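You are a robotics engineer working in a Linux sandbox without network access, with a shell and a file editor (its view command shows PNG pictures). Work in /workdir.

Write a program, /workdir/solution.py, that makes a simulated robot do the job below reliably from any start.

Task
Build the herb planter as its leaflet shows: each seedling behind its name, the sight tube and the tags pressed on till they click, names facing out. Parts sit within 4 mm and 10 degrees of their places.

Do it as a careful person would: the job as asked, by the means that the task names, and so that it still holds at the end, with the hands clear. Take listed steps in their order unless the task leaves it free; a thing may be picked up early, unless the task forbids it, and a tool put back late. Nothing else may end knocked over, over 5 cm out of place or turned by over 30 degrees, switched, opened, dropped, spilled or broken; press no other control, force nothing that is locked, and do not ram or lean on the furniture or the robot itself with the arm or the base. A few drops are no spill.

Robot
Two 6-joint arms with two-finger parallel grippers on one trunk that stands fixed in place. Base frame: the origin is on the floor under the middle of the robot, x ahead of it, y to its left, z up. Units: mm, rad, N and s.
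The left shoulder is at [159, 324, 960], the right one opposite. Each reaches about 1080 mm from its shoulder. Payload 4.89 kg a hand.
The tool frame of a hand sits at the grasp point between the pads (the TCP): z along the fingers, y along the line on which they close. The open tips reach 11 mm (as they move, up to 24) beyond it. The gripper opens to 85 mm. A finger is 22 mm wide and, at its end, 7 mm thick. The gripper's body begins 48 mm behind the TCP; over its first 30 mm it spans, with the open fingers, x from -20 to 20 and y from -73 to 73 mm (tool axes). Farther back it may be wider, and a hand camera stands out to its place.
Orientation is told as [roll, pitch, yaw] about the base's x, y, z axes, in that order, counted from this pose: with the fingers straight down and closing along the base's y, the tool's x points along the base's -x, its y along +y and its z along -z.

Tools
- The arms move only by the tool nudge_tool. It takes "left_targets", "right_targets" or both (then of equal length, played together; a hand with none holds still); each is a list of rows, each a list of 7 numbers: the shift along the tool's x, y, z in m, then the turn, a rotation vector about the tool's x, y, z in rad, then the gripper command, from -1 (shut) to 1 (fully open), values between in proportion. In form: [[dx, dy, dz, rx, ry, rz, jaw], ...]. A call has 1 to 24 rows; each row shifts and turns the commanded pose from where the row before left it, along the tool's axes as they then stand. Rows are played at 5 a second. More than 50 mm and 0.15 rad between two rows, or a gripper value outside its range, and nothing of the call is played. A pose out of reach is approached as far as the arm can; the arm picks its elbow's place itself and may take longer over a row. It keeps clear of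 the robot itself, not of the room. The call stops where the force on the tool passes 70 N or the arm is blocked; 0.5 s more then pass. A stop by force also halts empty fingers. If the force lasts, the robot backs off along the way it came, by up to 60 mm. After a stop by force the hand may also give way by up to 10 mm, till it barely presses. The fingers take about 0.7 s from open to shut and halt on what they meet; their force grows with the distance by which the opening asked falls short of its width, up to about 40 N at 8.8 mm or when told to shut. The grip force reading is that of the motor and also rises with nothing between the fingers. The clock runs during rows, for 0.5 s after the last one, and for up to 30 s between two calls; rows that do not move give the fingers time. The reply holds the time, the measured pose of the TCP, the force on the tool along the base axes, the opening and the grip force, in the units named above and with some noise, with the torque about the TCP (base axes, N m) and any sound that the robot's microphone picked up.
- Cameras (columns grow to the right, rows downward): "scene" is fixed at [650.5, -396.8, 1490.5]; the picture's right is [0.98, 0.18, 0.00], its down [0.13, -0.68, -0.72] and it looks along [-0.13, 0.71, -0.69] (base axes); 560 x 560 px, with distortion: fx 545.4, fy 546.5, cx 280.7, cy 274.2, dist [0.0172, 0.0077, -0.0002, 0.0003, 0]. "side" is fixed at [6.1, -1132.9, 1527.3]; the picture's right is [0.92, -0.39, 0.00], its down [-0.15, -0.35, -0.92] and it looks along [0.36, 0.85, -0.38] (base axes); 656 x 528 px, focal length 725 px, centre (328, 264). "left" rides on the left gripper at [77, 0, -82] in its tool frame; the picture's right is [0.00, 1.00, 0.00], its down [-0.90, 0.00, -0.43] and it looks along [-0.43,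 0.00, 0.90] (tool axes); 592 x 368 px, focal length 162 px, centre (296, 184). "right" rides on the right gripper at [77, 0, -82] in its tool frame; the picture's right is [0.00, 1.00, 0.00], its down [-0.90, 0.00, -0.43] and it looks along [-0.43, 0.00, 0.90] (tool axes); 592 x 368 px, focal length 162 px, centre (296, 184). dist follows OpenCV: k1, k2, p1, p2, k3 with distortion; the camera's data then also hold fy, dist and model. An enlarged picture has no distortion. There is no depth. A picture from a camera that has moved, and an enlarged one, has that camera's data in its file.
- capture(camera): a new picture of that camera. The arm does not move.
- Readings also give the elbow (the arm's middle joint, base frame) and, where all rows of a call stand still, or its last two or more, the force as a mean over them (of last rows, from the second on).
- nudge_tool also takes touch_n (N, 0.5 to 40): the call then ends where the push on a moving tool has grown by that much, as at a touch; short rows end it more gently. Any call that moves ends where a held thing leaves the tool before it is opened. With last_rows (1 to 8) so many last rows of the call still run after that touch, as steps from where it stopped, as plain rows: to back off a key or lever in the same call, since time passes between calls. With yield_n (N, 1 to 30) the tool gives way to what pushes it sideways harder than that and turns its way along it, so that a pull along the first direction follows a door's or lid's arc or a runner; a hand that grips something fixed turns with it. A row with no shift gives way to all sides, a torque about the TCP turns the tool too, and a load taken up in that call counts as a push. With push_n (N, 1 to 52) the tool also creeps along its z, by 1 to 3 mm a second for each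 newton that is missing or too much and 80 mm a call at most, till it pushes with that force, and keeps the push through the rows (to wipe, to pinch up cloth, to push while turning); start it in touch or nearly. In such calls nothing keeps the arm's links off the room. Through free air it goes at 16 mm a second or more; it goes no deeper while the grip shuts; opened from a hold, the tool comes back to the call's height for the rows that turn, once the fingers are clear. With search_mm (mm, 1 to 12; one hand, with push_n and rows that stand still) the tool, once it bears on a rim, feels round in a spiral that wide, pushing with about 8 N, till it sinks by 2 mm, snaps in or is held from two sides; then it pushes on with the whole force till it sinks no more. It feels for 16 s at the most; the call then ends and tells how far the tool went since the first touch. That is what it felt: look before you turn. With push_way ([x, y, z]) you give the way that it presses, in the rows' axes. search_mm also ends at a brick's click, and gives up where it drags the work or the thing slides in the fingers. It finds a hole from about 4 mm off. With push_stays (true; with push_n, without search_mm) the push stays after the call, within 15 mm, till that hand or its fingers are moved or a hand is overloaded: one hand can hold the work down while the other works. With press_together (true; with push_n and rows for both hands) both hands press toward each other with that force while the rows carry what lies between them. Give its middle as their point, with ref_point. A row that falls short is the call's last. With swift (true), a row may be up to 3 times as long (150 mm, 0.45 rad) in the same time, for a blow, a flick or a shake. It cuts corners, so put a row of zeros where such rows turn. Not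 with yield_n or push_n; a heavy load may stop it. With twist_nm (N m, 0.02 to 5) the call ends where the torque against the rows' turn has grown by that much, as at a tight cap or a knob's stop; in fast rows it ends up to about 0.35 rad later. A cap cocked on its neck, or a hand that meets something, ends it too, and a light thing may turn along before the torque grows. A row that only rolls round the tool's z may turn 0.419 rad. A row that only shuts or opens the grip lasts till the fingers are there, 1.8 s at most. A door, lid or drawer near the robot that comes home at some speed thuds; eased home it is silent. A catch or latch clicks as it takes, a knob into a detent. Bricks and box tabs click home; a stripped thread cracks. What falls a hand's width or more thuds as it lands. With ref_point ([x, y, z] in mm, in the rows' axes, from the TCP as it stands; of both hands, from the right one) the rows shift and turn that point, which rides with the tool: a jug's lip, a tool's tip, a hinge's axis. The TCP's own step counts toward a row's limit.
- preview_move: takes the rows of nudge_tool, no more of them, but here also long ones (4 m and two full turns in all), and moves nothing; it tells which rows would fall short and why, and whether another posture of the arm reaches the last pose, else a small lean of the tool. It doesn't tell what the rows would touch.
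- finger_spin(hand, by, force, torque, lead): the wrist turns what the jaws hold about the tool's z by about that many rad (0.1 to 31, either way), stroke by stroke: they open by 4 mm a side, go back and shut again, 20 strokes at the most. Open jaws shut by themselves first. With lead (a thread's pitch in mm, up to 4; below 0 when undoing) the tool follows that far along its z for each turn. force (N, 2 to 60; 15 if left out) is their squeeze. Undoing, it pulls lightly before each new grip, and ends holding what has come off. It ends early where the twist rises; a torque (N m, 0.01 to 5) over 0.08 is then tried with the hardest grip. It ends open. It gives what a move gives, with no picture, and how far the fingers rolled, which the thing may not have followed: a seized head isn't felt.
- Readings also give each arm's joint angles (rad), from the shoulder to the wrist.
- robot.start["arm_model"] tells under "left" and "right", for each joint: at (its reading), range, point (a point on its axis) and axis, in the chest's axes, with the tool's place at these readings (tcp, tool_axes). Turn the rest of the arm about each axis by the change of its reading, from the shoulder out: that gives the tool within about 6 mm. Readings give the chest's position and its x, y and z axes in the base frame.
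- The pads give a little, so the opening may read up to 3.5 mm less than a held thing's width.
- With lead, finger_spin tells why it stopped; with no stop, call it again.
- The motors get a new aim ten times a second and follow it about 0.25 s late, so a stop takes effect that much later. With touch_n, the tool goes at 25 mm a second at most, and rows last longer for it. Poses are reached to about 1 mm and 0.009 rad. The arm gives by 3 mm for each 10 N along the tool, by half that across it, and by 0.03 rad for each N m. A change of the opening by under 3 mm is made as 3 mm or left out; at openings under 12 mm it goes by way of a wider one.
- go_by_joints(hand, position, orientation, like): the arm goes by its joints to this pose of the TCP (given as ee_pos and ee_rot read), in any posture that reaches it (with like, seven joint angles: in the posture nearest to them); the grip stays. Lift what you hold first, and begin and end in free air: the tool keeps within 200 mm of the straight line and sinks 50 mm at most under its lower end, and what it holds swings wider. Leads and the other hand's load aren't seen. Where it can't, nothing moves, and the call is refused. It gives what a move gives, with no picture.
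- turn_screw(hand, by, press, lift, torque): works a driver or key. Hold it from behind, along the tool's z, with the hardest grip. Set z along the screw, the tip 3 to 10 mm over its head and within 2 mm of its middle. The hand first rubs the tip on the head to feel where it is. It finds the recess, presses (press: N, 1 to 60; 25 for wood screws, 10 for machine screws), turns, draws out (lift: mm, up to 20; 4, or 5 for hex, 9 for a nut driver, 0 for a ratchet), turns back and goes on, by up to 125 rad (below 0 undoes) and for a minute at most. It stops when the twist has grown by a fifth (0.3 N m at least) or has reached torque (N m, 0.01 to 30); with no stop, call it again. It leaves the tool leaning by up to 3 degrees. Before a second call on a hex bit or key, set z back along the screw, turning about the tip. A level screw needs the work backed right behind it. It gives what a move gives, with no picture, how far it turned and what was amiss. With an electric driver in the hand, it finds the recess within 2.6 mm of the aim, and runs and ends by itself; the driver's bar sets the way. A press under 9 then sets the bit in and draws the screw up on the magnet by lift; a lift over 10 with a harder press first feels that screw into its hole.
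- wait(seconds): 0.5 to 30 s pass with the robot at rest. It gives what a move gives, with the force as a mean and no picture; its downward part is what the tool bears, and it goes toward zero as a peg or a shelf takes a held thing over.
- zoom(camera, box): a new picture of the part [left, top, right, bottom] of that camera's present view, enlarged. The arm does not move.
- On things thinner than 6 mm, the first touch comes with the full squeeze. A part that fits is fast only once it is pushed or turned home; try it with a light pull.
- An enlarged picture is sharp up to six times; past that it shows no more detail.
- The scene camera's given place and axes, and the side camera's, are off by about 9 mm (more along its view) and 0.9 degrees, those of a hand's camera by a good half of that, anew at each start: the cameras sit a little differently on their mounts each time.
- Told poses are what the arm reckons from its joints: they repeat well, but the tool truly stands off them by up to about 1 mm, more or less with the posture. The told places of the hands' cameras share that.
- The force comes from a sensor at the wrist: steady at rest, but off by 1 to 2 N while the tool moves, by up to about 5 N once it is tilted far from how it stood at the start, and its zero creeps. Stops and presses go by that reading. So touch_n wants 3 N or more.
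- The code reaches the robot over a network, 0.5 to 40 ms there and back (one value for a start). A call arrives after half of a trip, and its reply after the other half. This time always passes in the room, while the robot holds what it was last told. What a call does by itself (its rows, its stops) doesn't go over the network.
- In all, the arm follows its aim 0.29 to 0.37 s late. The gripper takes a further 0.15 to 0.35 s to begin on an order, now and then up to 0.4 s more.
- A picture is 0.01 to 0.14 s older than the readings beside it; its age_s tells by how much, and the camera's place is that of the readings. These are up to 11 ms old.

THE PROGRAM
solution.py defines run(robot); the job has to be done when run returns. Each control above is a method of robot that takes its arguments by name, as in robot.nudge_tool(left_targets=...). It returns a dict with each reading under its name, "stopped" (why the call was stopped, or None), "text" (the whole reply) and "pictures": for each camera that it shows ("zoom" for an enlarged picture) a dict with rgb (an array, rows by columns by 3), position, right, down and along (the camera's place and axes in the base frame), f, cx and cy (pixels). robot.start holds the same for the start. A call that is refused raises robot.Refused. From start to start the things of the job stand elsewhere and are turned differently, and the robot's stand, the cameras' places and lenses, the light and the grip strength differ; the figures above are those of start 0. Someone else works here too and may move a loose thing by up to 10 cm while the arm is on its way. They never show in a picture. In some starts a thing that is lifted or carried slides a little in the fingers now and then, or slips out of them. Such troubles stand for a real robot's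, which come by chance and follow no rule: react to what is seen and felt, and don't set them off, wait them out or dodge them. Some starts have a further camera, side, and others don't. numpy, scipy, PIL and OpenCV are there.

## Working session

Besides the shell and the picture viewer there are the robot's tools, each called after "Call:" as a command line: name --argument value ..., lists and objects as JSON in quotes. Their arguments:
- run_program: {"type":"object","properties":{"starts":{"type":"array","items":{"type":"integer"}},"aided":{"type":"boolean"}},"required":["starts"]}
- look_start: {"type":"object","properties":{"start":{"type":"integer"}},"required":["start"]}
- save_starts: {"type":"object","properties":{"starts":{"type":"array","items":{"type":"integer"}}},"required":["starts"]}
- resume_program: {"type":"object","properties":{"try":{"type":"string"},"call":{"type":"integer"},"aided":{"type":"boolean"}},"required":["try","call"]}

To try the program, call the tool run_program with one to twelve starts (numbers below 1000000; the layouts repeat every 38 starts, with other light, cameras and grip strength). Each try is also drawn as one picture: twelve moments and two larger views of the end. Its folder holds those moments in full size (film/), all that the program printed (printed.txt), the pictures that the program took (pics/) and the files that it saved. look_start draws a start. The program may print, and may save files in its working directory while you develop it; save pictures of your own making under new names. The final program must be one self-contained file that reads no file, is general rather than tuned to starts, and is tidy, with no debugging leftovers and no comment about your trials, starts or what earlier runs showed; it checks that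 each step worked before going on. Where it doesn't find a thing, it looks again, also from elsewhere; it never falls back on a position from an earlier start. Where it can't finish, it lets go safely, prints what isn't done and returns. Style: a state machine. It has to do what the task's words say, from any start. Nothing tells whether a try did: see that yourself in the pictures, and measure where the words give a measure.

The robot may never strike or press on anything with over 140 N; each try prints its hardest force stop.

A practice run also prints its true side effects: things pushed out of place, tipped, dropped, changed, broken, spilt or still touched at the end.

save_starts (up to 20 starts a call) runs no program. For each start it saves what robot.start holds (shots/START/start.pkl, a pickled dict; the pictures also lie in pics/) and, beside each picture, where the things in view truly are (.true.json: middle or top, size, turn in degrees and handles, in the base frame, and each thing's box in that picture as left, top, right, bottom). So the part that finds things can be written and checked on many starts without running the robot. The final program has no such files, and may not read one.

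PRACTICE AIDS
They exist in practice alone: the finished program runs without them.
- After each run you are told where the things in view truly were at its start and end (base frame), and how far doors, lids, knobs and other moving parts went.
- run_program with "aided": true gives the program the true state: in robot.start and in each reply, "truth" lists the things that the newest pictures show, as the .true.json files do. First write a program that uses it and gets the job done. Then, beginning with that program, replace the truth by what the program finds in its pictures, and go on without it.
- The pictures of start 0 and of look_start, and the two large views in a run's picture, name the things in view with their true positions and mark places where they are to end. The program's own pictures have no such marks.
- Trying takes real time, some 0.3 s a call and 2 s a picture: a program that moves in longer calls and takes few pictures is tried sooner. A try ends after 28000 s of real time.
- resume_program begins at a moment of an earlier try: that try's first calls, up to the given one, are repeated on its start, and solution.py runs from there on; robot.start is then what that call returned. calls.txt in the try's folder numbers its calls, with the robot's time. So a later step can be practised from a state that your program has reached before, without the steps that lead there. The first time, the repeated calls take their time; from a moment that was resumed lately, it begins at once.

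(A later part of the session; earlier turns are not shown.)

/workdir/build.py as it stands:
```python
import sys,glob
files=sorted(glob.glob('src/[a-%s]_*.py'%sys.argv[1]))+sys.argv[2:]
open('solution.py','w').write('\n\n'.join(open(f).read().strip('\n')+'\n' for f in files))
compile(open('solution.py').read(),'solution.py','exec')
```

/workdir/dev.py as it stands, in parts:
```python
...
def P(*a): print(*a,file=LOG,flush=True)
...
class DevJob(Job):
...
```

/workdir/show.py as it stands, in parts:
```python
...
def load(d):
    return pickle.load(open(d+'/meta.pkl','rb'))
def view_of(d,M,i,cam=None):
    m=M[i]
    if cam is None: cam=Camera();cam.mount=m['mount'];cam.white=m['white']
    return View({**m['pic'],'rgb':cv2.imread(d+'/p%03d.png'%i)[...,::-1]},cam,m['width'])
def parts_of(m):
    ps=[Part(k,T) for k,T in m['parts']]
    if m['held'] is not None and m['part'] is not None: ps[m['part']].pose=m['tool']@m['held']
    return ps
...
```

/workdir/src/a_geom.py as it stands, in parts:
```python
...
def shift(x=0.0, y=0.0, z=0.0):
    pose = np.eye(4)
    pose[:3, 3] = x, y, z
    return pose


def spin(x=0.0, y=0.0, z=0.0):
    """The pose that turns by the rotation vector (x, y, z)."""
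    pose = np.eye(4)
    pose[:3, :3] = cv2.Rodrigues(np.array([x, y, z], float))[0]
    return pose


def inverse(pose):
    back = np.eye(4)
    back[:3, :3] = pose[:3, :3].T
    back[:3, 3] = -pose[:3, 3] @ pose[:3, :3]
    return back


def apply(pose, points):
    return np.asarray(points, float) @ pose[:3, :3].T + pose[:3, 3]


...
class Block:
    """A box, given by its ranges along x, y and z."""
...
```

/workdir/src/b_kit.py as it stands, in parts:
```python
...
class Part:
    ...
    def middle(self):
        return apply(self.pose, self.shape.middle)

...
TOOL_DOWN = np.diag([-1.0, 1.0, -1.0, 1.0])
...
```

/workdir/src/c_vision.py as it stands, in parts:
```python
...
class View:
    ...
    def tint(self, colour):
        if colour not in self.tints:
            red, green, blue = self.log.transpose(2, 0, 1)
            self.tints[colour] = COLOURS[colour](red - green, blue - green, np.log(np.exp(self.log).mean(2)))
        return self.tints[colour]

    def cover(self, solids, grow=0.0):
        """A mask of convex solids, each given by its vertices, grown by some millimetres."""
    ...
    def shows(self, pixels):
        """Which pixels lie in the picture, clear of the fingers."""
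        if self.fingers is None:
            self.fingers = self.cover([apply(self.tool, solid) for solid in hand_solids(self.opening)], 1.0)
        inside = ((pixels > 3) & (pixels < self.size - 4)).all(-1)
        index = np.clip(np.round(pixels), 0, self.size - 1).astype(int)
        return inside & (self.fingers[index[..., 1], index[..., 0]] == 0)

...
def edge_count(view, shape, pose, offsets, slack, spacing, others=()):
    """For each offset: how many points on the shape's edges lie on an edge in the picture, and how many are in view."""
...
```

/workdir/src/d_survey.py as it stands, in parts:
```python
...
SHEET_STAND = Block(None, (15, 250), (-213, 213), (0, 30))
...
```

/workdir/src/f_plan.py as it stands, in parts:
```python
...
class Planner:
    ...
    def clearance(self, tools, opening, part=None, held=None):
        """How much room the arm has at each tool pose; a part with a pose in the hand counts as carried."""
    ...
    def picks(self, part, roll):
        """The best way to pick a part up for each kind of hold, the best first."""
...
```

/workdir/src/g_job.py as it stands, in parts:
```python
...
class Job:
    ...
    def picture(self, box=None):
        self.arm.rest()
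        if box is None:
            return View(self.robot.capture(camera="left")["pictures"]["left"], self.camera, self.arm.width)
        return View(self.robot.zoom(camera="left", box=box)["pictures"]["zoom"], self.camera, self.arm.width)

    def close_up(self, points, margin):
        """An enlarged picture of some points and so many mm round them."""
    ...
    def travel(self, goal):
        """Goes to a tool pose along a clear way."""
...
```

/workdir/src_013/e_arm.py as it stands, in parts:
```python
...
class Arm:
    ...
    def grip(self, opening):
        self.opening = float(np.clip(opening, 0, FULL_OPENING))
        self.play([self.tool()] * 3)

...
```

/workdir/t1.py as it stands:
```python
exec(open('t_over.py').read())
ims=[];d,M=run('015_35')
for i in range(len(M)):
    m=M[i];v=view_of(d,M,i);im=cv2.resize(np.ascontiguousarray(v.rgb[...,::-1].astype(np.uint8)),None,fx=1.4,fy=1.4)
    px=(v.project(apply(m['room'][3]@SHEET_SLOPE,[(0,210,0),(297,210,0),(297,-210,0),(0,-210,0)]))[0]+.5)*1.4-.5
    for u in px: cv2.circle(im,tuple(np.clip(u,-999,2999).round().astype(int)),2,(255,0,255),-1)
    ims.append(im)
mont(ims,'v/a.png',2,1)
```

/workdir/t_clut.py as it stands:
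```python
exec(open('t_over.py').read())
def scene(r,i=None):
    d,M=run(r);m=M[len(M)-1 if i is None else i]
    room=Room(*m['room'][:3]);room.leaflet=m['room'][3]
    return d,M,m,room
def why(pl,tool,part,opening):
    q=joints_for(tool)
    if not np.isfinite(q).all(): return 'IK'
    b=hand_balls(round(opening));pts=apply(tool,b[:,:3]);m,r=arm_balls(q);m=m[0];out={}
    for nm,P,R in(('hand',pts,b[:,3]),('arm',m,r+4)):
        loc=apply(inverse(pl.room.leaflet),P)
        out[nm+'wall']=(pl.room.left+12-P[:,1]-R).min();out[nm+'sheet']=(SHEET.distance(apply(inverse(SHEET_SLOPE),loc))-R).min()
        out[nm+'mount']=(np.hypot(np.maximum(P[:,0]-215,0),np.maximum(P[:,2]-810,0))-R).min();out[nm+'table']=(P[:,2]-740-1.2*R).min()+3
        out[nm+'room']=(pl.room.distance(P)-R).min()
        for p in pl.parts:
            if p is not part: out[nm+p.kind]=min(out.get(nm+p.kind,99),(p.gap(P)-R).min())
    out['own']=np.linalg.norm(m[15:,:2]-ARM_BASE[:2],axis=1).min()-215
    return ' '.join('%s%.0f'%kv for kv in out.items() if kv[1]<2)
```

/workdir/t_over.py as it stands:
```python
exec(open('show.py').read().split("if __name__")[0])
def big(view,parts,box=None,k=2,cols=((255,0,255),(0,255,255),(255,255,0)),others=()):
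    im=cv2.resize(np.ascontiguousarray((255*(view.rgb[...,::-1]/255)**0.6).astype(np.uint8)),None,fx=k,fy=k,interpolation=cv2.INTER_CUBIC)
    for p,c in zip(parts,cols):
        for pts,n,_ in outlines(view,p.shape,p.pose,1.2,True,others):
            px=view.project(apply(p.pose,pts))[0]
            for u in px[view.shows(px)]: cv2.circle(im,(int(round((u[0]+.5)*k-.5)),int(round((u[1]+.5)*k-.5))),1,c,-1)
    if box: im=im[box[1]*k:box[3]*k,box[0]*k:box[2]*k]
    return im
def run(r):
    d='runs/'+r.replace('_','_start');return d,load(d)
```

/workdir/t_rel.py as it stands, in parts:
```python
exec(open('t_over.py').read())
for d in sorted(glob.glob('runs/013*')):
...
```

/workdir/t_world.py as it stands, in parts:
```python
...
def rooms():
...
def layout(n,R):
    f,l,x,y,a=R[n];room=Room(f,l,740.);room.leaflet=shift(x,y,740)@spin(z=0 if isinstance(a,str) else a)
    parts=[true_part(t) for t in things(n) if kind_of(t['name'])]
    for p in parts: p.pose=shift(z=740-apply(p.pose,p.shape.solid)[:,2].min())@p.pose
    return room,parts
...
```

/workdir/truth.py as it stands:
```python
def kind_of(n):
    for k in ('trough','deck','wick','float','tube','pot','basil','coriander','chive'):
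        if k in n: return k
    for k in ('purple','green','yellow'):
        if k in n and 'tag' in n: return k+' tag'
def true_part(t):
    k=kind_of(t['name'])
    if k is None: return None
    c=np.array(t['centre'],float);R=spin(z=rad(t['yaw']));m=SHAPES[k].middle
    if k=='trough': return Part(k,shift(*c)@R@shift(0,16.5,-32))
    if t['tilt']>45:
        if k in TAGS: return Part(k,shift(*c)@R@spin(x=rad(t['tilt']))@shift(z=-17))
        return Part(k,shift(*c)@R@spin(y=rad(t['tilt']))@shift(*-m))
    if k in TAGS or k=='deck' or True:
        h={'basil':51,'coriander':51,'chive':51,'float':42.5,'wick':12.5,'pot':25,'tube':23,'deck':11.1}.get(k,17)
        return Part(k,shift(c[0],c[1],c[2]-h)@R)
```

```bash
cd /workdir && sed -i '1s/.*/exec(open("t_world.py").read().rsplit("if __name__",1)[0])/' t_corner.py && time python3 t_corner.py
```

```text
35 | std0 -6 (131 -31 0) | outer0 -9 (-47 28 0) | outer25 -8 (107 -25 13) | outer45 -6 (131 3 -39) | wall+0 -4 (33 -55 0) | wall-0 -2 (-40 33 0) | wall+20 -2 (48 -47 -13) | wall-20 -1 (-134 54 15)
 2 | std0 -3 (34 -37 0) | outer0 -5 (33 -34 0) | outer25 -4 (172 21 -24) | outer45 -2 (-24 -17 34) | wall+0 3 (40 -41 0) | wall-0 3 (-137 39 0) | wall+20 5 (175 -23 -17) | wall-20 4 (-136 54 14)
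33 | std0 -4 (33 -35 0) | outer0 -6 (24 -62 0) | outer25 -4 (-110 26 24) | outer45 0 (89 -18 -44) | wall+0 4 (44 -41 0) | wall-0 4 (-135 40 0) | wall+20 8 (80 -27 -19) | wall-20 8 (-100 27 19)
34 | std0 3 (-145 43 0) | outer0 2 (33 -41 0) | outer25 4 (-121 39 24) | outer45 5 (-120 38 25) | wall+0 12 (42 -45 0) | wall-0 3 (23 -56 0) | wall+20 15 (57 -44 -14) | wall-20 16 (-118 44 19)
14 | std0 5 (50 -31 0) | outer0 4 (49 -29 0) | outer25 11 (-99 27 24) | outer45 17 (-97 31 44) | wall+0 14 (60 -34 0) | wall-0 14 (-119 34 0) | wall+20 21 (78 -34 -19) | wall-20 23 (-97 33 19)
15 | std0 7 (56 -19 0) | outer0 5 (-125 17 0) | outer25 18 (-87 16 24) | outer45 24 (94 -16 -44) | wall+0 17 (68 -23 0) | wall-0 16 (-111 24 0) | wall+20 27 (90 -22 -19) | wall-20 26 (-84 23 19)
 8 | std0 10 (80 -25 0) | outer0 7 (79 -22 0) | outer25 18 (96 -23 -24) | outer45 29 (-74 18 44) | wall+0 26 (39 -64 0) | wall-0 26 (-140 64 0) | wall+20 33 (53 -60 -19) | wall-20 33 (-128 62 19)
36 | std0 9 (70 -18 0) | outer0 6 (18 -59 0) | outer25 21 (96 -15 -24) | outer45 26 (102 -11 -42) | wall+0 24 (31 -60 0) | wall-0 17 (-98 23 0) | wall+20 29 (45 -57 -19) | wall-20 29 (-134 57 19)
 9 | std0 10 (44 -24 0) | outer0 9 (43 -21 0) | outer25 16 (-108 24 24) | outer45 17 (69 -31 -38) | wall+0 20 (51 -29 0) | wall-0 21 (-128 29 0) | wall+20 27 (70 -31 -19) | wall-20 28 (-107 31 19)
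real	0m21.837s
user	0m19.936s
sys	0m2.037s
```

```bash
cd /workdir && cat > probe3.py <<'E'
def _probe(s):
    L=s.room.leaflet;arm=s.arm;arm.grip(85)
    p=apply(L,(120,-420,330));T=shift(*p)@spin(z=-np.pi/2)@TOOL_DOWN@spin(y=0.15)
    P('clear',s.planner.clearance(T[None],85))
    s.travel(T);s.picture();s.close_up(apply(L,[(0,-210,0),(280,-210,0),(140,-210,262)]),40)
    p=apply(L,(130,0,400));T=shift(*p)@spin(z=-np.pi/2)@TOOL_DOWN@spin(y=0.0)
    P('clear',s.planner.clearance(T[None],85))
    if s.planner.clearance(T[None],85)[0]>5: s.travel(T);s.picture()
_probe.__name__='choose';DevJob.choose=_probe
E
python3 build.py g truth.py dev.py probe3.py
```

```text
(no output)
```

Call:
resume_program --try "014_start35" --call 436

```text
start 35: the program ran to its end; ended at 761 s after 121 calls; force stops 0; side effects: none; picture: runs/016_start35/film.png
truly, at the start (base frame, mm): planter trough middle [645.0, 398.0, 772.0], turned -95.0 degrees; planter deck middle [523.0, 387.0, 751.0], turned -91.0 degrees; felt wick middle [422.0, 351.0, 753.0], turned 81.0 degrees; herb pot middle [588.0, 596.0, 765.0], turned 36.0 degrees; basil seedling middle [547.0, 211.0, 791.0], turned -101.0 degrees; felt wick middle [411.0, 538.0, 753.0], turned -96.0 degrees; herb pot middle [502.0, 648.0, 765.0], turned -167.0 degrees; coriander seedling middle [673.0, 174.0, 791.0], turned 146.0 degrees; felt wick middle [409.0, 674.0, 753.0], turned 64.0 degrees; herb pot middle [856.0, 692.0, 765.0], turned 138.0 degrees; chive seedling middle [558.0, 107.0, 791.0], turned 135.0 degrees; water float middle [433.0, 402.0, 783.0], turned 140.0 degrees; purple name tag middle [406.0, 244.0, 748.0], turned 9.0 degrees; green name tag middle [476.0, 146.0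, 757.0], turned -99.0 degrees; yellow name tag middle [424.0, 463.0, 757.0], turned -59.0 degrees; sight tube middle [469.0, 575.0, 753.0], turned 47.0 degrees
truly, at the end (base frame, mm): planter trough middle [645.0, 398.0, 772.0], turned -95.0 degrees; planter deck middle [661.0, 397.0, 809.0], turned -95.0 degrees; herb pot middle [669.0, 490.0, 798.0], turned 31.0 degrees; basil seedling middle [547.0, 211.0, 791.0], turned -101.0 degrees; herb pot middle [663.0, 425.0, 798.0], turned 172.0 degrees; coriander seedling middle [673.0, 174.0, 791.0], turned 146.0 degrees; felt wick middle [657.0, 359.0, 760.0], turned 26.0 degrees; herb pot middle [856.0, 692.0, 765.0], turned 138.0 degrees; chive seedling middle [558.0, 107.0, 791.0], turned 135.0 degrees; water float middle [651.0, 295.0, 790.0], turned 136.0 degrees; purple name tag middle [406.0, 244.0, 748.0], turned 9.0 degrees; green name tag middle [476.0, 146.0, 757.0], turned -99.0 degrees; yellow name tag middle [424.0, 463.0, 757.0], turned -59.0 degrees; sight tube middle [652.0, 296.0, 835.0], turned 148.0 degrees; herb planter leaflet middle [830.0, 411.0, 873.0], turned -88.0 degrees; brush hanger middle [472.0, -520.0, 747.0], turned -90.0 degrees
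done 8 real 115 cpu 15
```

```bash
cd /workdir && cut -c1-200 runs/016_start35/log.txt; sed -i 's/015_35/016_35/' t1.py; python3 t1.py
```

```text
clear [-99.]
** 613 s setback in choose: no clear way
clear [-99.]
** 662 s setback in choose: no clear way
clear [-99.]
** 712 s setback in choose: no clear way
clear [-99.]
** 761 s setback in choose: no clear way
** 761 s not done: pot, basil, coriander, chive, purple tag, green tag, yellow tag
```

View /workdir/v/a.png

```text
read_image /workdir/v/a.png failed: ret.returncode=1, ret.stderr=b'convert: the picture is 1658x4635 pixels; each side may be at most 4096\n'
```

```bash
cd /workdir && python3 - <<'E'
import pickle,glob
for d in sorted(glob.glob('runs/01[345]*/meta.pkl')):
    M=pickle.load(open(d,'rb'));L=[(t,m['room']) for m in M for t in m['truth'] if 'planter leaflet' in t['name'] and m['room']]
    if L:
        t,r=L[len(L)//2];print(d[5:17],len(L),{k:v for k,v in t.items() if k in('centre','size','yaw')},r[3][:2,3].round(1), r[0])
E
cat > probe3.py <<'E'
def _probe(s):
    L=s.room.leaflet;arm=s.arm;arm.grip(85)
    for p,yaw,t in (((-20,-370,200),-2.4,-0.2),((40,-330,230),0.3,-0.3),((20,-330,170),2.2,0.0)):
      for k in range(8):
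        T=shift(*apply(L,p))@shift(-15*k,8*k)@spin(z=yaw)@TOOL_DOWN@spin(y=t)
        if s.planner.clearance(T[None],85)[0]>8: s.travel(T);s.picture();P(p,k);break
_probe.__name__='choose';DevJob.choose=_probe
E
python3 build.py g truth.py dev.py probe3.py
```

```text
(no output)
```

Call:
resume_program --try "014_start35" --call 436

```text
start 35: the program ran to its end; ended at 642 s after 21 calls; force stops 0; side effects: none; picture: runs/017_start35/film.png
truly, at the start (base frame, mm): planter trough middle [645.0, 398.0, 772.0], turned -95.0 degrees; planter deck middle [523.0, 387.0, 751.0], turned -91.0 degrees; felt wick middle [422.0, 351.0, 753.0], turned 81.0 degrees; herb pot middle [588.0, 596.0, 765.0], turned 36.0 degrees; basil seedling middle [547.0, 211.0, 791.0], turned -101.0 degrees; felt wick middle [411.0, 538.0, 753.0], turned -96.0 degrees; herb pot middle [502.0, 648.0, 765.0], turned -167.0 degrees; coriander seedling middle [673.0, 174.0, 791.0], turned 146.0 degrees; felt wick middle [409.0, 674.0, 753.0], turned 64.0 degrees; herb pot middle [856.0, 692.0, 765.0], turned 138.0 degrees; chive seedling middle [558.0, 107.0, 791.0], turned 135.0 degrees; water float middle [433.0, 402.0, 783.0], turned 140.0 degrees; purple name tag middle [406.0, 244.0, 748.0], turned 9.0 degrees; green name tag middle [476.0, 146.0, 757.0], turned -99.0 degrees; yellow name tag middle [424.0, 463.0, 757.0], turned -59.0 degrees; sight tube middle [469.0, 575.0, 753.0], turned 47.0 degrees
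truly, at the end (base frame, mm): planter trough middle [645.0, 398.0, 772.0], turned -95.0 degrees; planter deck middle [661.0, 397.0, 809.0], turned -95.0 degrees; herb pot middle [669.0, 490.0, 798.0], turned 31.0 degrees; basil seedling middle [547.0, 211.0, 791.0], turned -101.0 degrees; herb pot middle [663.0, 425.0, 798.0], turned 172.0 degrees; coriander seedling middle [673.0, 174.0, 791.0], turned 146.0 degrees; felt wick middle [657.0, 359.0, 760.0], turned 26.0 degrees; herb pot middle [856.0, 692.0, 765.0], turned 138.0 degrees; chive seedling middle [558.0, 107.0, 791.0], turned 135.0 degrees; water float middle [651.0, 295.0, 790.0], turned 136.0 degrees; purple name tag middle [406.0, 244.0, 748.0], turned 9.0 degrees; green name tag middle [476.0, 146.0, 757.0], turned -99.0 degrees; yellow name tag middle [424.0, 463.0, 757.0], turned -59.0 degrees; sight tube middle [652.0, 296.0, 835.0], turned 148.0 degrees; plate hoop middle [657.0, 30.0, 779.0], turned -88.0 degrees; plate hoop middle [657.0, -19.0, 779.0], turned -91.0 degrees
done 8 real 21 cpu 1
```

```bash
cd /workdir && cut -c1-200 runs/017_start35/log.txt; sed -i 's/016_35/017_35/' t1.py; python3 t1.py
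```

```text
(-20, -370, 200) 0
(40, -330, 230) 0
(20, -330, 170) 0
```

View /workdir/v/a.png

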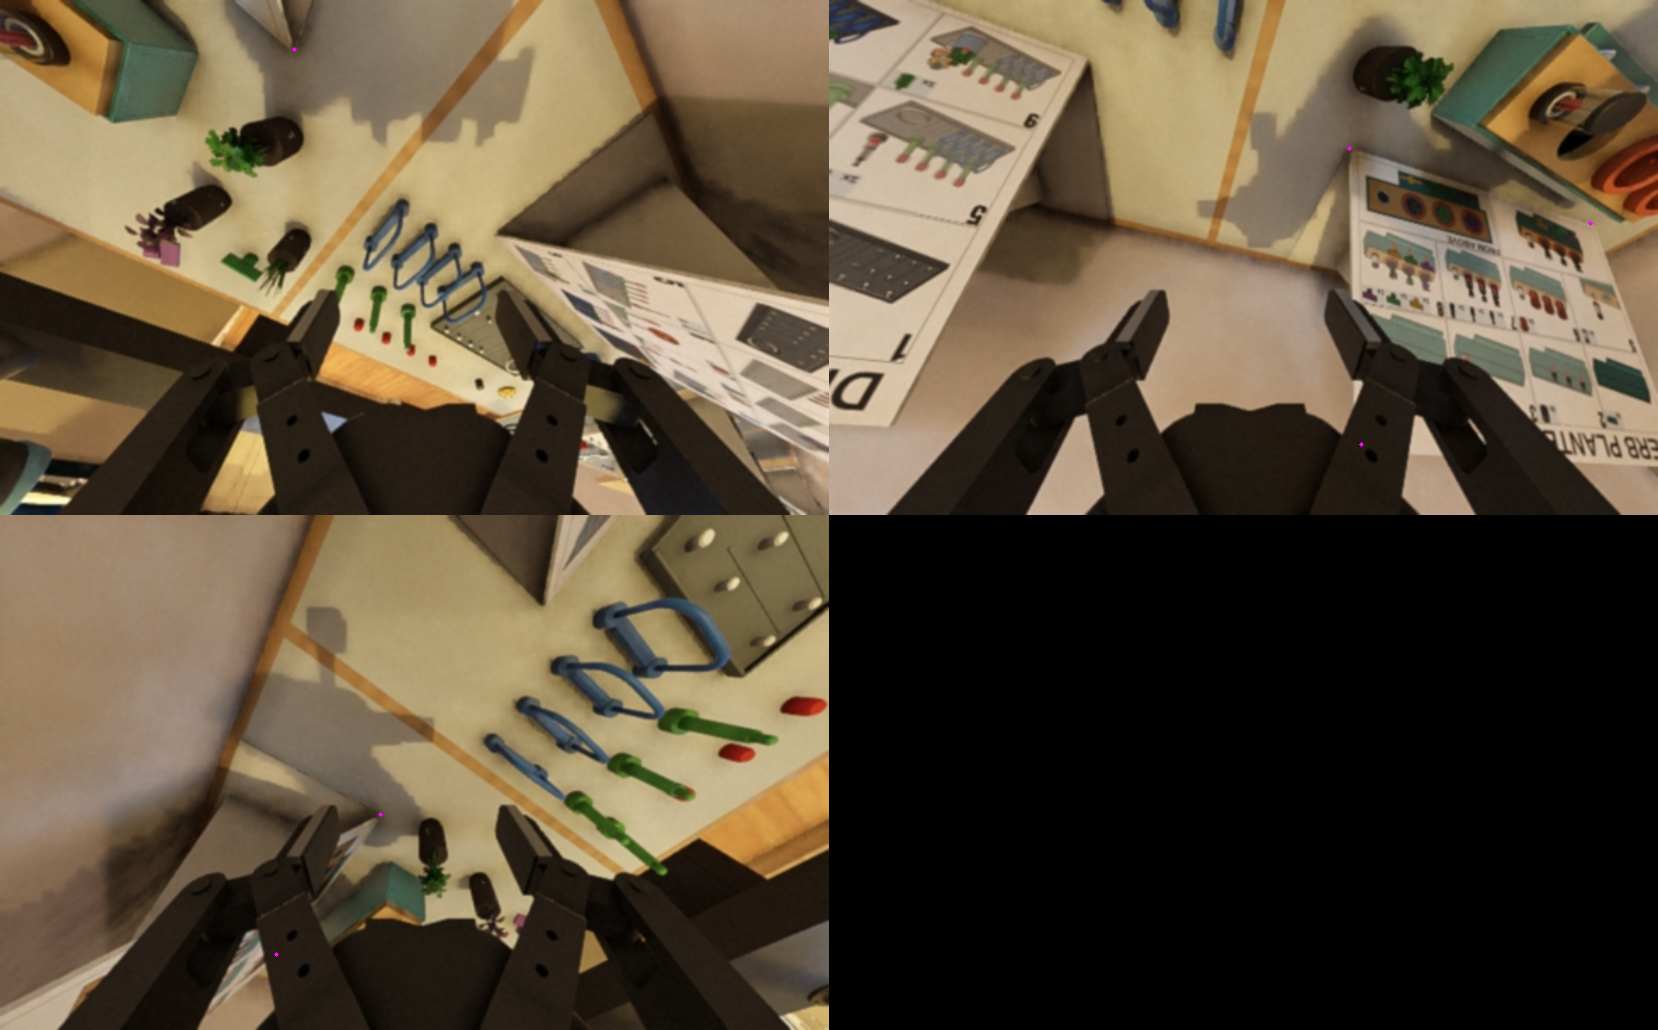

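```bash
cd /workdir && cat > t_corner2.py <<'E'
exec(open("t_world.py").read().rsplit("if __name__",1)[0])
R=rooms()
SHEET=Block(None,(-3,300),(-211,211),(-5,1));SHEET_STAND=Block(None,(5,195),(-211,211),(0,8))
for n in (35,2,33,34,14,15,8,36,9,19,26,17,32):
    room,parts=layout(n,R);p=max([q for q in parts if q.kind in('pot','wick')],key=lambda q:q.middle[0]);s='%2d %s'%(n,p.kind);L=room.leaflet
    for d in (0,15,25,35,45,55,70):
        room.leaflet=L@shift(y=-d);m=Planner(room,[q for q in parts if q.kind=='trough']).picks(p,0)
        s+=' | %d: '%d+('%.0f l%.0f o%.0f'%(m[0].merit+9*m[0].lean,np.degrees(m[0].lean),m[0].opening) if m else '-')
    right=[(q.kind,*apply(inverse(L),q.middle)[:2].round()) for q in parts if apply(inverse(L),q.middle)[0]>-25 and apply(inverse(L),q.middle)[1]<0]
    print(s,right,flush=True)
E
time python3 t_corner2.py
```

```text
35 pot | 0: - | 15: - | 25: - | 35: - | 45: 5 l37 o74 | 55: 8 l37 o74 | 70: 8 l30 o74 []
 2 pot | 0: - | 15: - | 25: 2 l37 o74 | 35: 7 l45 o74 | 45: 8 l45 o74 | 55: 8 l30 o74 | 70: 8 l30 o74 [('chive', np.float64(25.0), np.float64(-247.0))]
33 pot | 0: - | 15: - | 25: - | 35: - | 45: 6 l30 o74 | 55: 8 l30 o74 | 70: 8 l30 o74 []
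34 pot | 0: - | 15: 0 l37 o74 | 25: 8 l37 o74 | 35: 7 l30 o74 | 45: 7 l30 o74 | 55: 8 l30 o74 | 70: 8 l30 o74 []
14 pot | 0: - | 15: 4 l30 o74 | 25: 6 l37 o74 | 35: 7 l30 o74 | 45: 7 l30 o74 | 55: 7 l30 o74 | 70: 7 l30 o74 []
15 pot | 0: - | 15: 6 l23 o74 | 25: 8 l23 o74 | 35: 8 l23 o74 | 45: 8 l23 o74 | 55: 8 l23 o74 | 70: 8 l23 o74 []
 8 pot | 0: - | 15: 6 l30 o74 | 25: 8 l30 o74 | 35: 8 l30 o74 | 45: 8 l30 o74 | 55: 8 l30 o74 | 70: 8 l30 o74 []
36 pot | 0: - | 15: 8 l23 o74 | 25: 8 l23 o74 | 35: 8 l23 o74 | 45: 8 l23 o74 | 55: 8 l23 o74 | 70: 8 l23 o74 [('trough', np.float64(-9.0), np.float64(-19.0)), ('chive', np.float64(13.0), np.float64(-305.0))]
 9 pot | 0: 1 l23 o74 | 15: 8 l23 o74 | 25: 8 l23 o74 | 35: 8 l23 o74 | 45: 8 l23 o74 | 55: 8 l23 o74 | 70: 8 l23 o74 []
19 pot | 0: 7 l30 o74 | 15: 7 l30 o74 | 25: 8 l30 o74 | 35: 8 l30 o74 | 45: 8 l30 o74 | 55: 8 l30 o74 | 70: 8 l30 o74 []
26 pot | 0: 8 l23 o74 | 15: 8 l23 o74 | 25: 8 l23 o74 | 35: 8 l23 o74 | 45: 8 l23 o74 | 55: 8 l23 o74 | 70: 8 l23 o74 []
17 pot | 0: 5 l30 o74 | 15: 7 l30 o74 | 25: 7 l30 o74 | 35: 7 l30 o74 | 45: 7 l30 o74 | 55: 7 l30 o74 | 70: 7 l30 o74 []
32 wick | 0: -0 l55 o35 | 15: 1 l16 o44 | 25: 8 l16 o44 | 35: 8 l16 o44 | 45: 8 l16 o44 | 55: 8 l16 o44 | 70: 8 l16 o44 []
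real	0m5.324s
user	0m6.337s
sys	0m0.409s
```

```bash
cd /workdir && for f in runs/01[34]_start*/log.txt; do awk '/plan .* wick/{w=1} /plan .* float/{w=0} w&&/#[0-9]* \{/{print FILENAME, $0}' $f; done | sed 's/runs.//; s/.log.txt *//; s/_start/_/' | cut -c1-150 | awk '{if ($0 ~ /left|push/) print; else {n++; s=s" "$(NF-6)"/"$NF}} END{print n,s}'; grep -h "wick" runs/008*/log.txt runs/008*/printed.txt 2>/dev/null | head -20 | cut -c1-220
```

```text
013_0#171 {} the held thing left the tool []  F [0.2, 0.3, -0.3] w 20.4
013_1#130 {'touch_n': 4} the held thing left the tool [] off [ 0.3 -0.1 -1.8] F [0.1, -0.2, -0.5] w 20.1
013_1#163 {'touch_n': 4} the held thing left the tool [] off [ 0.4  0.2 -3.4] F [0.0, -0.4, 0.9] w 19.5
013_31#116 {} the held thing left the tool []  F [0.0, -0.2, -0.3] w 20.4
013_4#164 {} the held thing left the tool []  F [-0.4, 0.0, 0.2] w 28.7
013_6#99 {'touch_n': 4} the held thing left the tool [] off [ 0.4 -0.9 -0.8] F [-0.5, -0.3, 0.6] w 19.7
013_6#116 {} the held thing left the tool []  F [-0.4, 0.3, 0.5] w 21.1
013_7#99 {'touch_n': 4} the held thing left the tool [] off [ 0.  -0.5 -1.4] F [0.5, 1.1, 1.3] w 19.9
013_8#149 {} the held thing left the tool []  F [-0.5, -0.5, -0.4] w 19.5
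013_9#115 {} the held thing left the tool []  F [-0.5, 1.0, 0.8] w 19.6
014_1#116 {} the held thing left the tool []  F [0.2, 0.1, 0.9] w 19.5
014_1#149 {} the held thing left the tool []  F [0.0, -0.4, 0.9] w 20.1
014_17#83 {} the held thing left the tool []  F [-0.5, 0.1, -0.4] w 22.4
014_17#164 {'push_n': 10, 'search_mm': 3}  [] off [  0.1   0.3 -13.2] F [-2.7, 0.2, 8.4] w 20.1
014_19#83 {} the held thing left the tool []  F [-0.7, 0.3, 0.8] w 29.2
014_19#152 {'push_n': 10, 'search_mm': 3} the held thing left the tool ['the left tool went since the first touch: [-0.1, -0.2, -1.0]'] off [ 0.3  0.1
014_19#231 {'push_n': 10, 'search_mm': 3}  [] off [ 0.9 -0.  -0.8] F [0.2, 0.4, 8.4] w 19.4
014_26#100 {'push_n': 10, 'search_mm': 3} it sank and bears again, or is held from two sides ['the left tool went since the first touch: [0.7, 0.0, -5
014_26#117 {} the held thing left the tool []  F [-0.5, 0.4, 0.4] w 19.6
014_31#97 {'touch_n': 4} the held thing left the tool [] off [-0.1  0.4 -3. ] F [-0.1, -0.3, 1.2] w 20.0
014_31#147 {} the held thing left the tool []  F [0.1, -0.3, 0.2] w 19.6
014_32#83 {} the held thing left the tool []  F [0.1, 0.1, 0.1] w 19.6
014_33#114 {} the held thing left the tool []  F [0.2, -0.1, -0.4] w 20.0
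014_34#238 {'touch_n': 4} the held thing left the tool [] off [ 0.5  0.2 -3.5] F [0.1, 0.6, 2.2] w 19.5
014_35#96 {'touch_n': 4} the held thing left the tool [] off [-0.7 -0.7 -0.1] F [-1.9, 0.6, 2.7] w 19.5
014_6#99 {'touch_n': 4} the held thing left the tool [] off [ 0.3 -0.4 -2.2] F [-0.3, 0.1, 0.3] w 19.7
014_6#116 {} the held thing left the tool []  F [-0.1, 0.4, 0.8] w 22.4
014_6#153 {} the held thing left the tool [] off [-0.7 -0.4 88.5] F [-0.3, -0.2, 0.9] w 19.7
014_6#169 {'push_n': 10, 'search_mm': 3} it sank and bears again, or is held from two sides ['the left tool went since the first touch: [4.3, 0.2, -7.
50  -1.7]/20.1 0.1]/20.4 0.5]/20.1 ]/20.4 -1.7]/19.2 0.4]/20.0 -0.1]/20.0 0.1]/19.6 -1.1]/20.1 0.2]/19.6 -3.2]/20.1 -0.9]/19.7 -0.9]/19.0 -3.1]/20.4 -1.4]/19.9 -1.1]/19.9 -0.4]/19.5 0.2]/19.6 -0.4]/19.2 -0.4]/19.9 -1.5]/19.5 -2.1]/19.5 0.4]/20.1 -2.7]/20.0 -1.4]/20.0 -0.8]/20.3 -1.2]/20.1 -1.1]/19.8 15.3]/20.1 14.1]/19.1 17.8]/20.2 12.5]/19.6 -0.7]/20.0 -1.3]/19.6 -1.2]/18.8 -3.5]/19.6 -0.6]/19.2 -1.4]/20.0 -1.5]/19.5 -1.5]/20.0 -1.2]/20.0 -1.9]/20.1 5.2]/20.1 0.5]/19.1 -1.8]/20.1 -1.4]/19.5 -1.2]/20.4 15.5]/19.0 -1.3]/19.9 -0.9]/19.6
wick final False tilt pick 0 place 0 open 44 t 1.0
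wick final False tilt pick 0 place 0 open 44 t 1.1
wick final False tilt pick 0 place 0 open 44 t 1.0
wick final True tilt pick 0 place 0 open 44 t 1.0
wick final True tilt pick 0 place 0 open 44 t 0.8
```

```bash
cd /workdir && cat > t1.py <<'E'
exec(open('t_over.py').read())
import copy
def squashed(sh,way,k,way2=None,k2=0):
    s=copy.deepcopy(sh)
    for v in [p.vertices for p in s.pieces]+s.rims:
        v-=np.outer((v-sh.middle)@way,way)*k
        v+=np.outer((v-sh.middle)@way2,way2)*k2
    return s
def filled(v,p):
    zone=v.cover([apply(p.pose,p.shape.solid*(0.8,0.8,1))])>0
    px=np.argwhere(zone)[:,::-1].astype(float);ok=v.shows(px)
    return v.tint('dark')[zone][ok].mean()
A=[];B=[]
for d in sorted(glob.glob('runs/01[34]_*')):
    M=load(d)
    for i,m in enumerate(M):
        if m['part'] is None or m['parts'][m['part']][0]!='wick': continue
        ps=parts_of(m);p=ps[m['part']]
        if m['state']=='grasp' and m['held'] is not None:
            v=view_of(d,M,i);best=(0,)
            if len(A)<30:
              for k in np.arange(0,.16,.02):
                for k2 in (0,.02,.04):
                    sh=squashed(p.shape,m['held'][1,:3],k,m['held'][0,:3],k2)
                    off=np.array([(x,y,0) for x in np.arange(-.9,1,.3) for y in np.arange(-.9,1,.3)])
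                    t,s=edge_count(v,sh,p.pose,off,0.25,0.8);best=max(best,((t/s).max(),k,k2))
              A.append((m['width'],*best))
        if m['state'] in('carry','release') or (m['state']=='grasp' and m['held'] is not None):
            v=view_of(d,M,i);B.append((round(float(filled(v,p)),2),d[5:],i,m['state']))
print(np.array(sorted(A)).round(2)[::2].tolist());print(sorted(B)[:14],np.median([b[0] for b in B]))
E
python3 t1.py; grep -h lettering runs/014*/log.txt | awk '{print $2,$3}' | sed 's/(np.float64//' | sort | tr '\n' ' '
```

```text
[[19.0, 0.83, 0.12, 0.0], [19.5, 0.9, 0.06, 0.0], [19.5, 0.92, 0.06, 0.02], [19.6, 0.92, 0.08, 0.0], [19.6, 0.98, 0.08, 0.0], [19.7, 0.94, 0.06, 0.0], [19.9, 0.87, 0.06, 0.0], [19.9, 0.93, 0.02, 0.0], [20.0, 0.84, 0.06, 0.0], [20.1, 0.82, 0.02, 0.0], [20.1, 0.88, 0.02, 0.0], [20.1, 0.89, 0.06, 0.02], [20.1, 0.93, 0.08, 0.0], [20.3, 0.93, 0.08, 0.02], [20.4, 0.92, 0.08, 0.0]]
[(0.0, '014_start19', 25, 'carry'), (0.0, '014_start6', 27, 'carry'), (0.04, '014_start6', 29, 'release'), (0.6, '014_start35', 20, 'grasp'), (0.63, '014_start26', 29, 'release'), (0.65, '013_start6', 29, 'release'), (0.68, '013_start6', 23, 'release'), (0.68, '014_start6', 23, 'release'), (0.72, '013_start9', 29, 'release'), (0.72, '014_start35', 27, 'carry'), (0.73, '014_start13', 26, 'grasp'), (0.75, '013_start4', 23, 'carry'), (0.75, '014_start19', 37, 'release'), (0.76, '014_start13', 14, 'grasp')] 0.92
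(-1.0), 0.0) (-1.0), 0.0) (-1.0), 0.32125) (-1.0), 0.33) (-1.0), 0.33645833333333336) (-1.0), 0.35270833333333335) (-1.0), 0.383125) (-1.0), 0.46708333333333335) (-1.0), 0.4739583333333333) (-1.0), 0.489375) (-1.0), 0.5458333333333333) (-1.0), 0.5502083333333333) (-1.0), 0.5608333333333333) (1.0), 0.0) (1.0), 0.0) (1.0), 0.0) (1.0), 0.0) (1.0), 0.26895833333333335) (1.0), 0.29) (1.0), None) (1.0), None) 
```

```bash
cd /workdir; ls; wc -l src/*.py; cat build.py
```

```text
base.py
build.py
dev.py
dims.pkl
dims.py
leaf.py
lg.sh
mont.py
pics
plotc.py
probe.py
probe2.py
probe3.py
rect.py
replay.py
resume.txt
rooms.pkl
runs
shots
show.py
solution.py
src
src_013
start0
stats.pkl
stats.py
t1.py
t_clut.py
t_corner.py
t_corner2.py
t_hand.py
t_ik.py
t_leaf.py
t_over.py
t_plan.py
t_rel.py
t_slip.py
t_survey.py
t_why.py
t_world.py
truth.py
v
  105 src/a_geom.py
  139 src/b_kit.py
  393 src/c_vision.py
  216 src/d_survey.py
  132 src/e_arm.py
  262 src/f_plan.py
  393 src/g_job.py
 1640 total
import sys,glob
files=sorted(glob.glob('src/[a-%s]_*.py'%sys.argv[1]))+sys.argv[2:]
open('solution.py','w').write('\n\n'.join(open(f).read().strip('\n')+'\n' for f in files))
compile(open('solution.py').read(),'solution.py','exec')
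```

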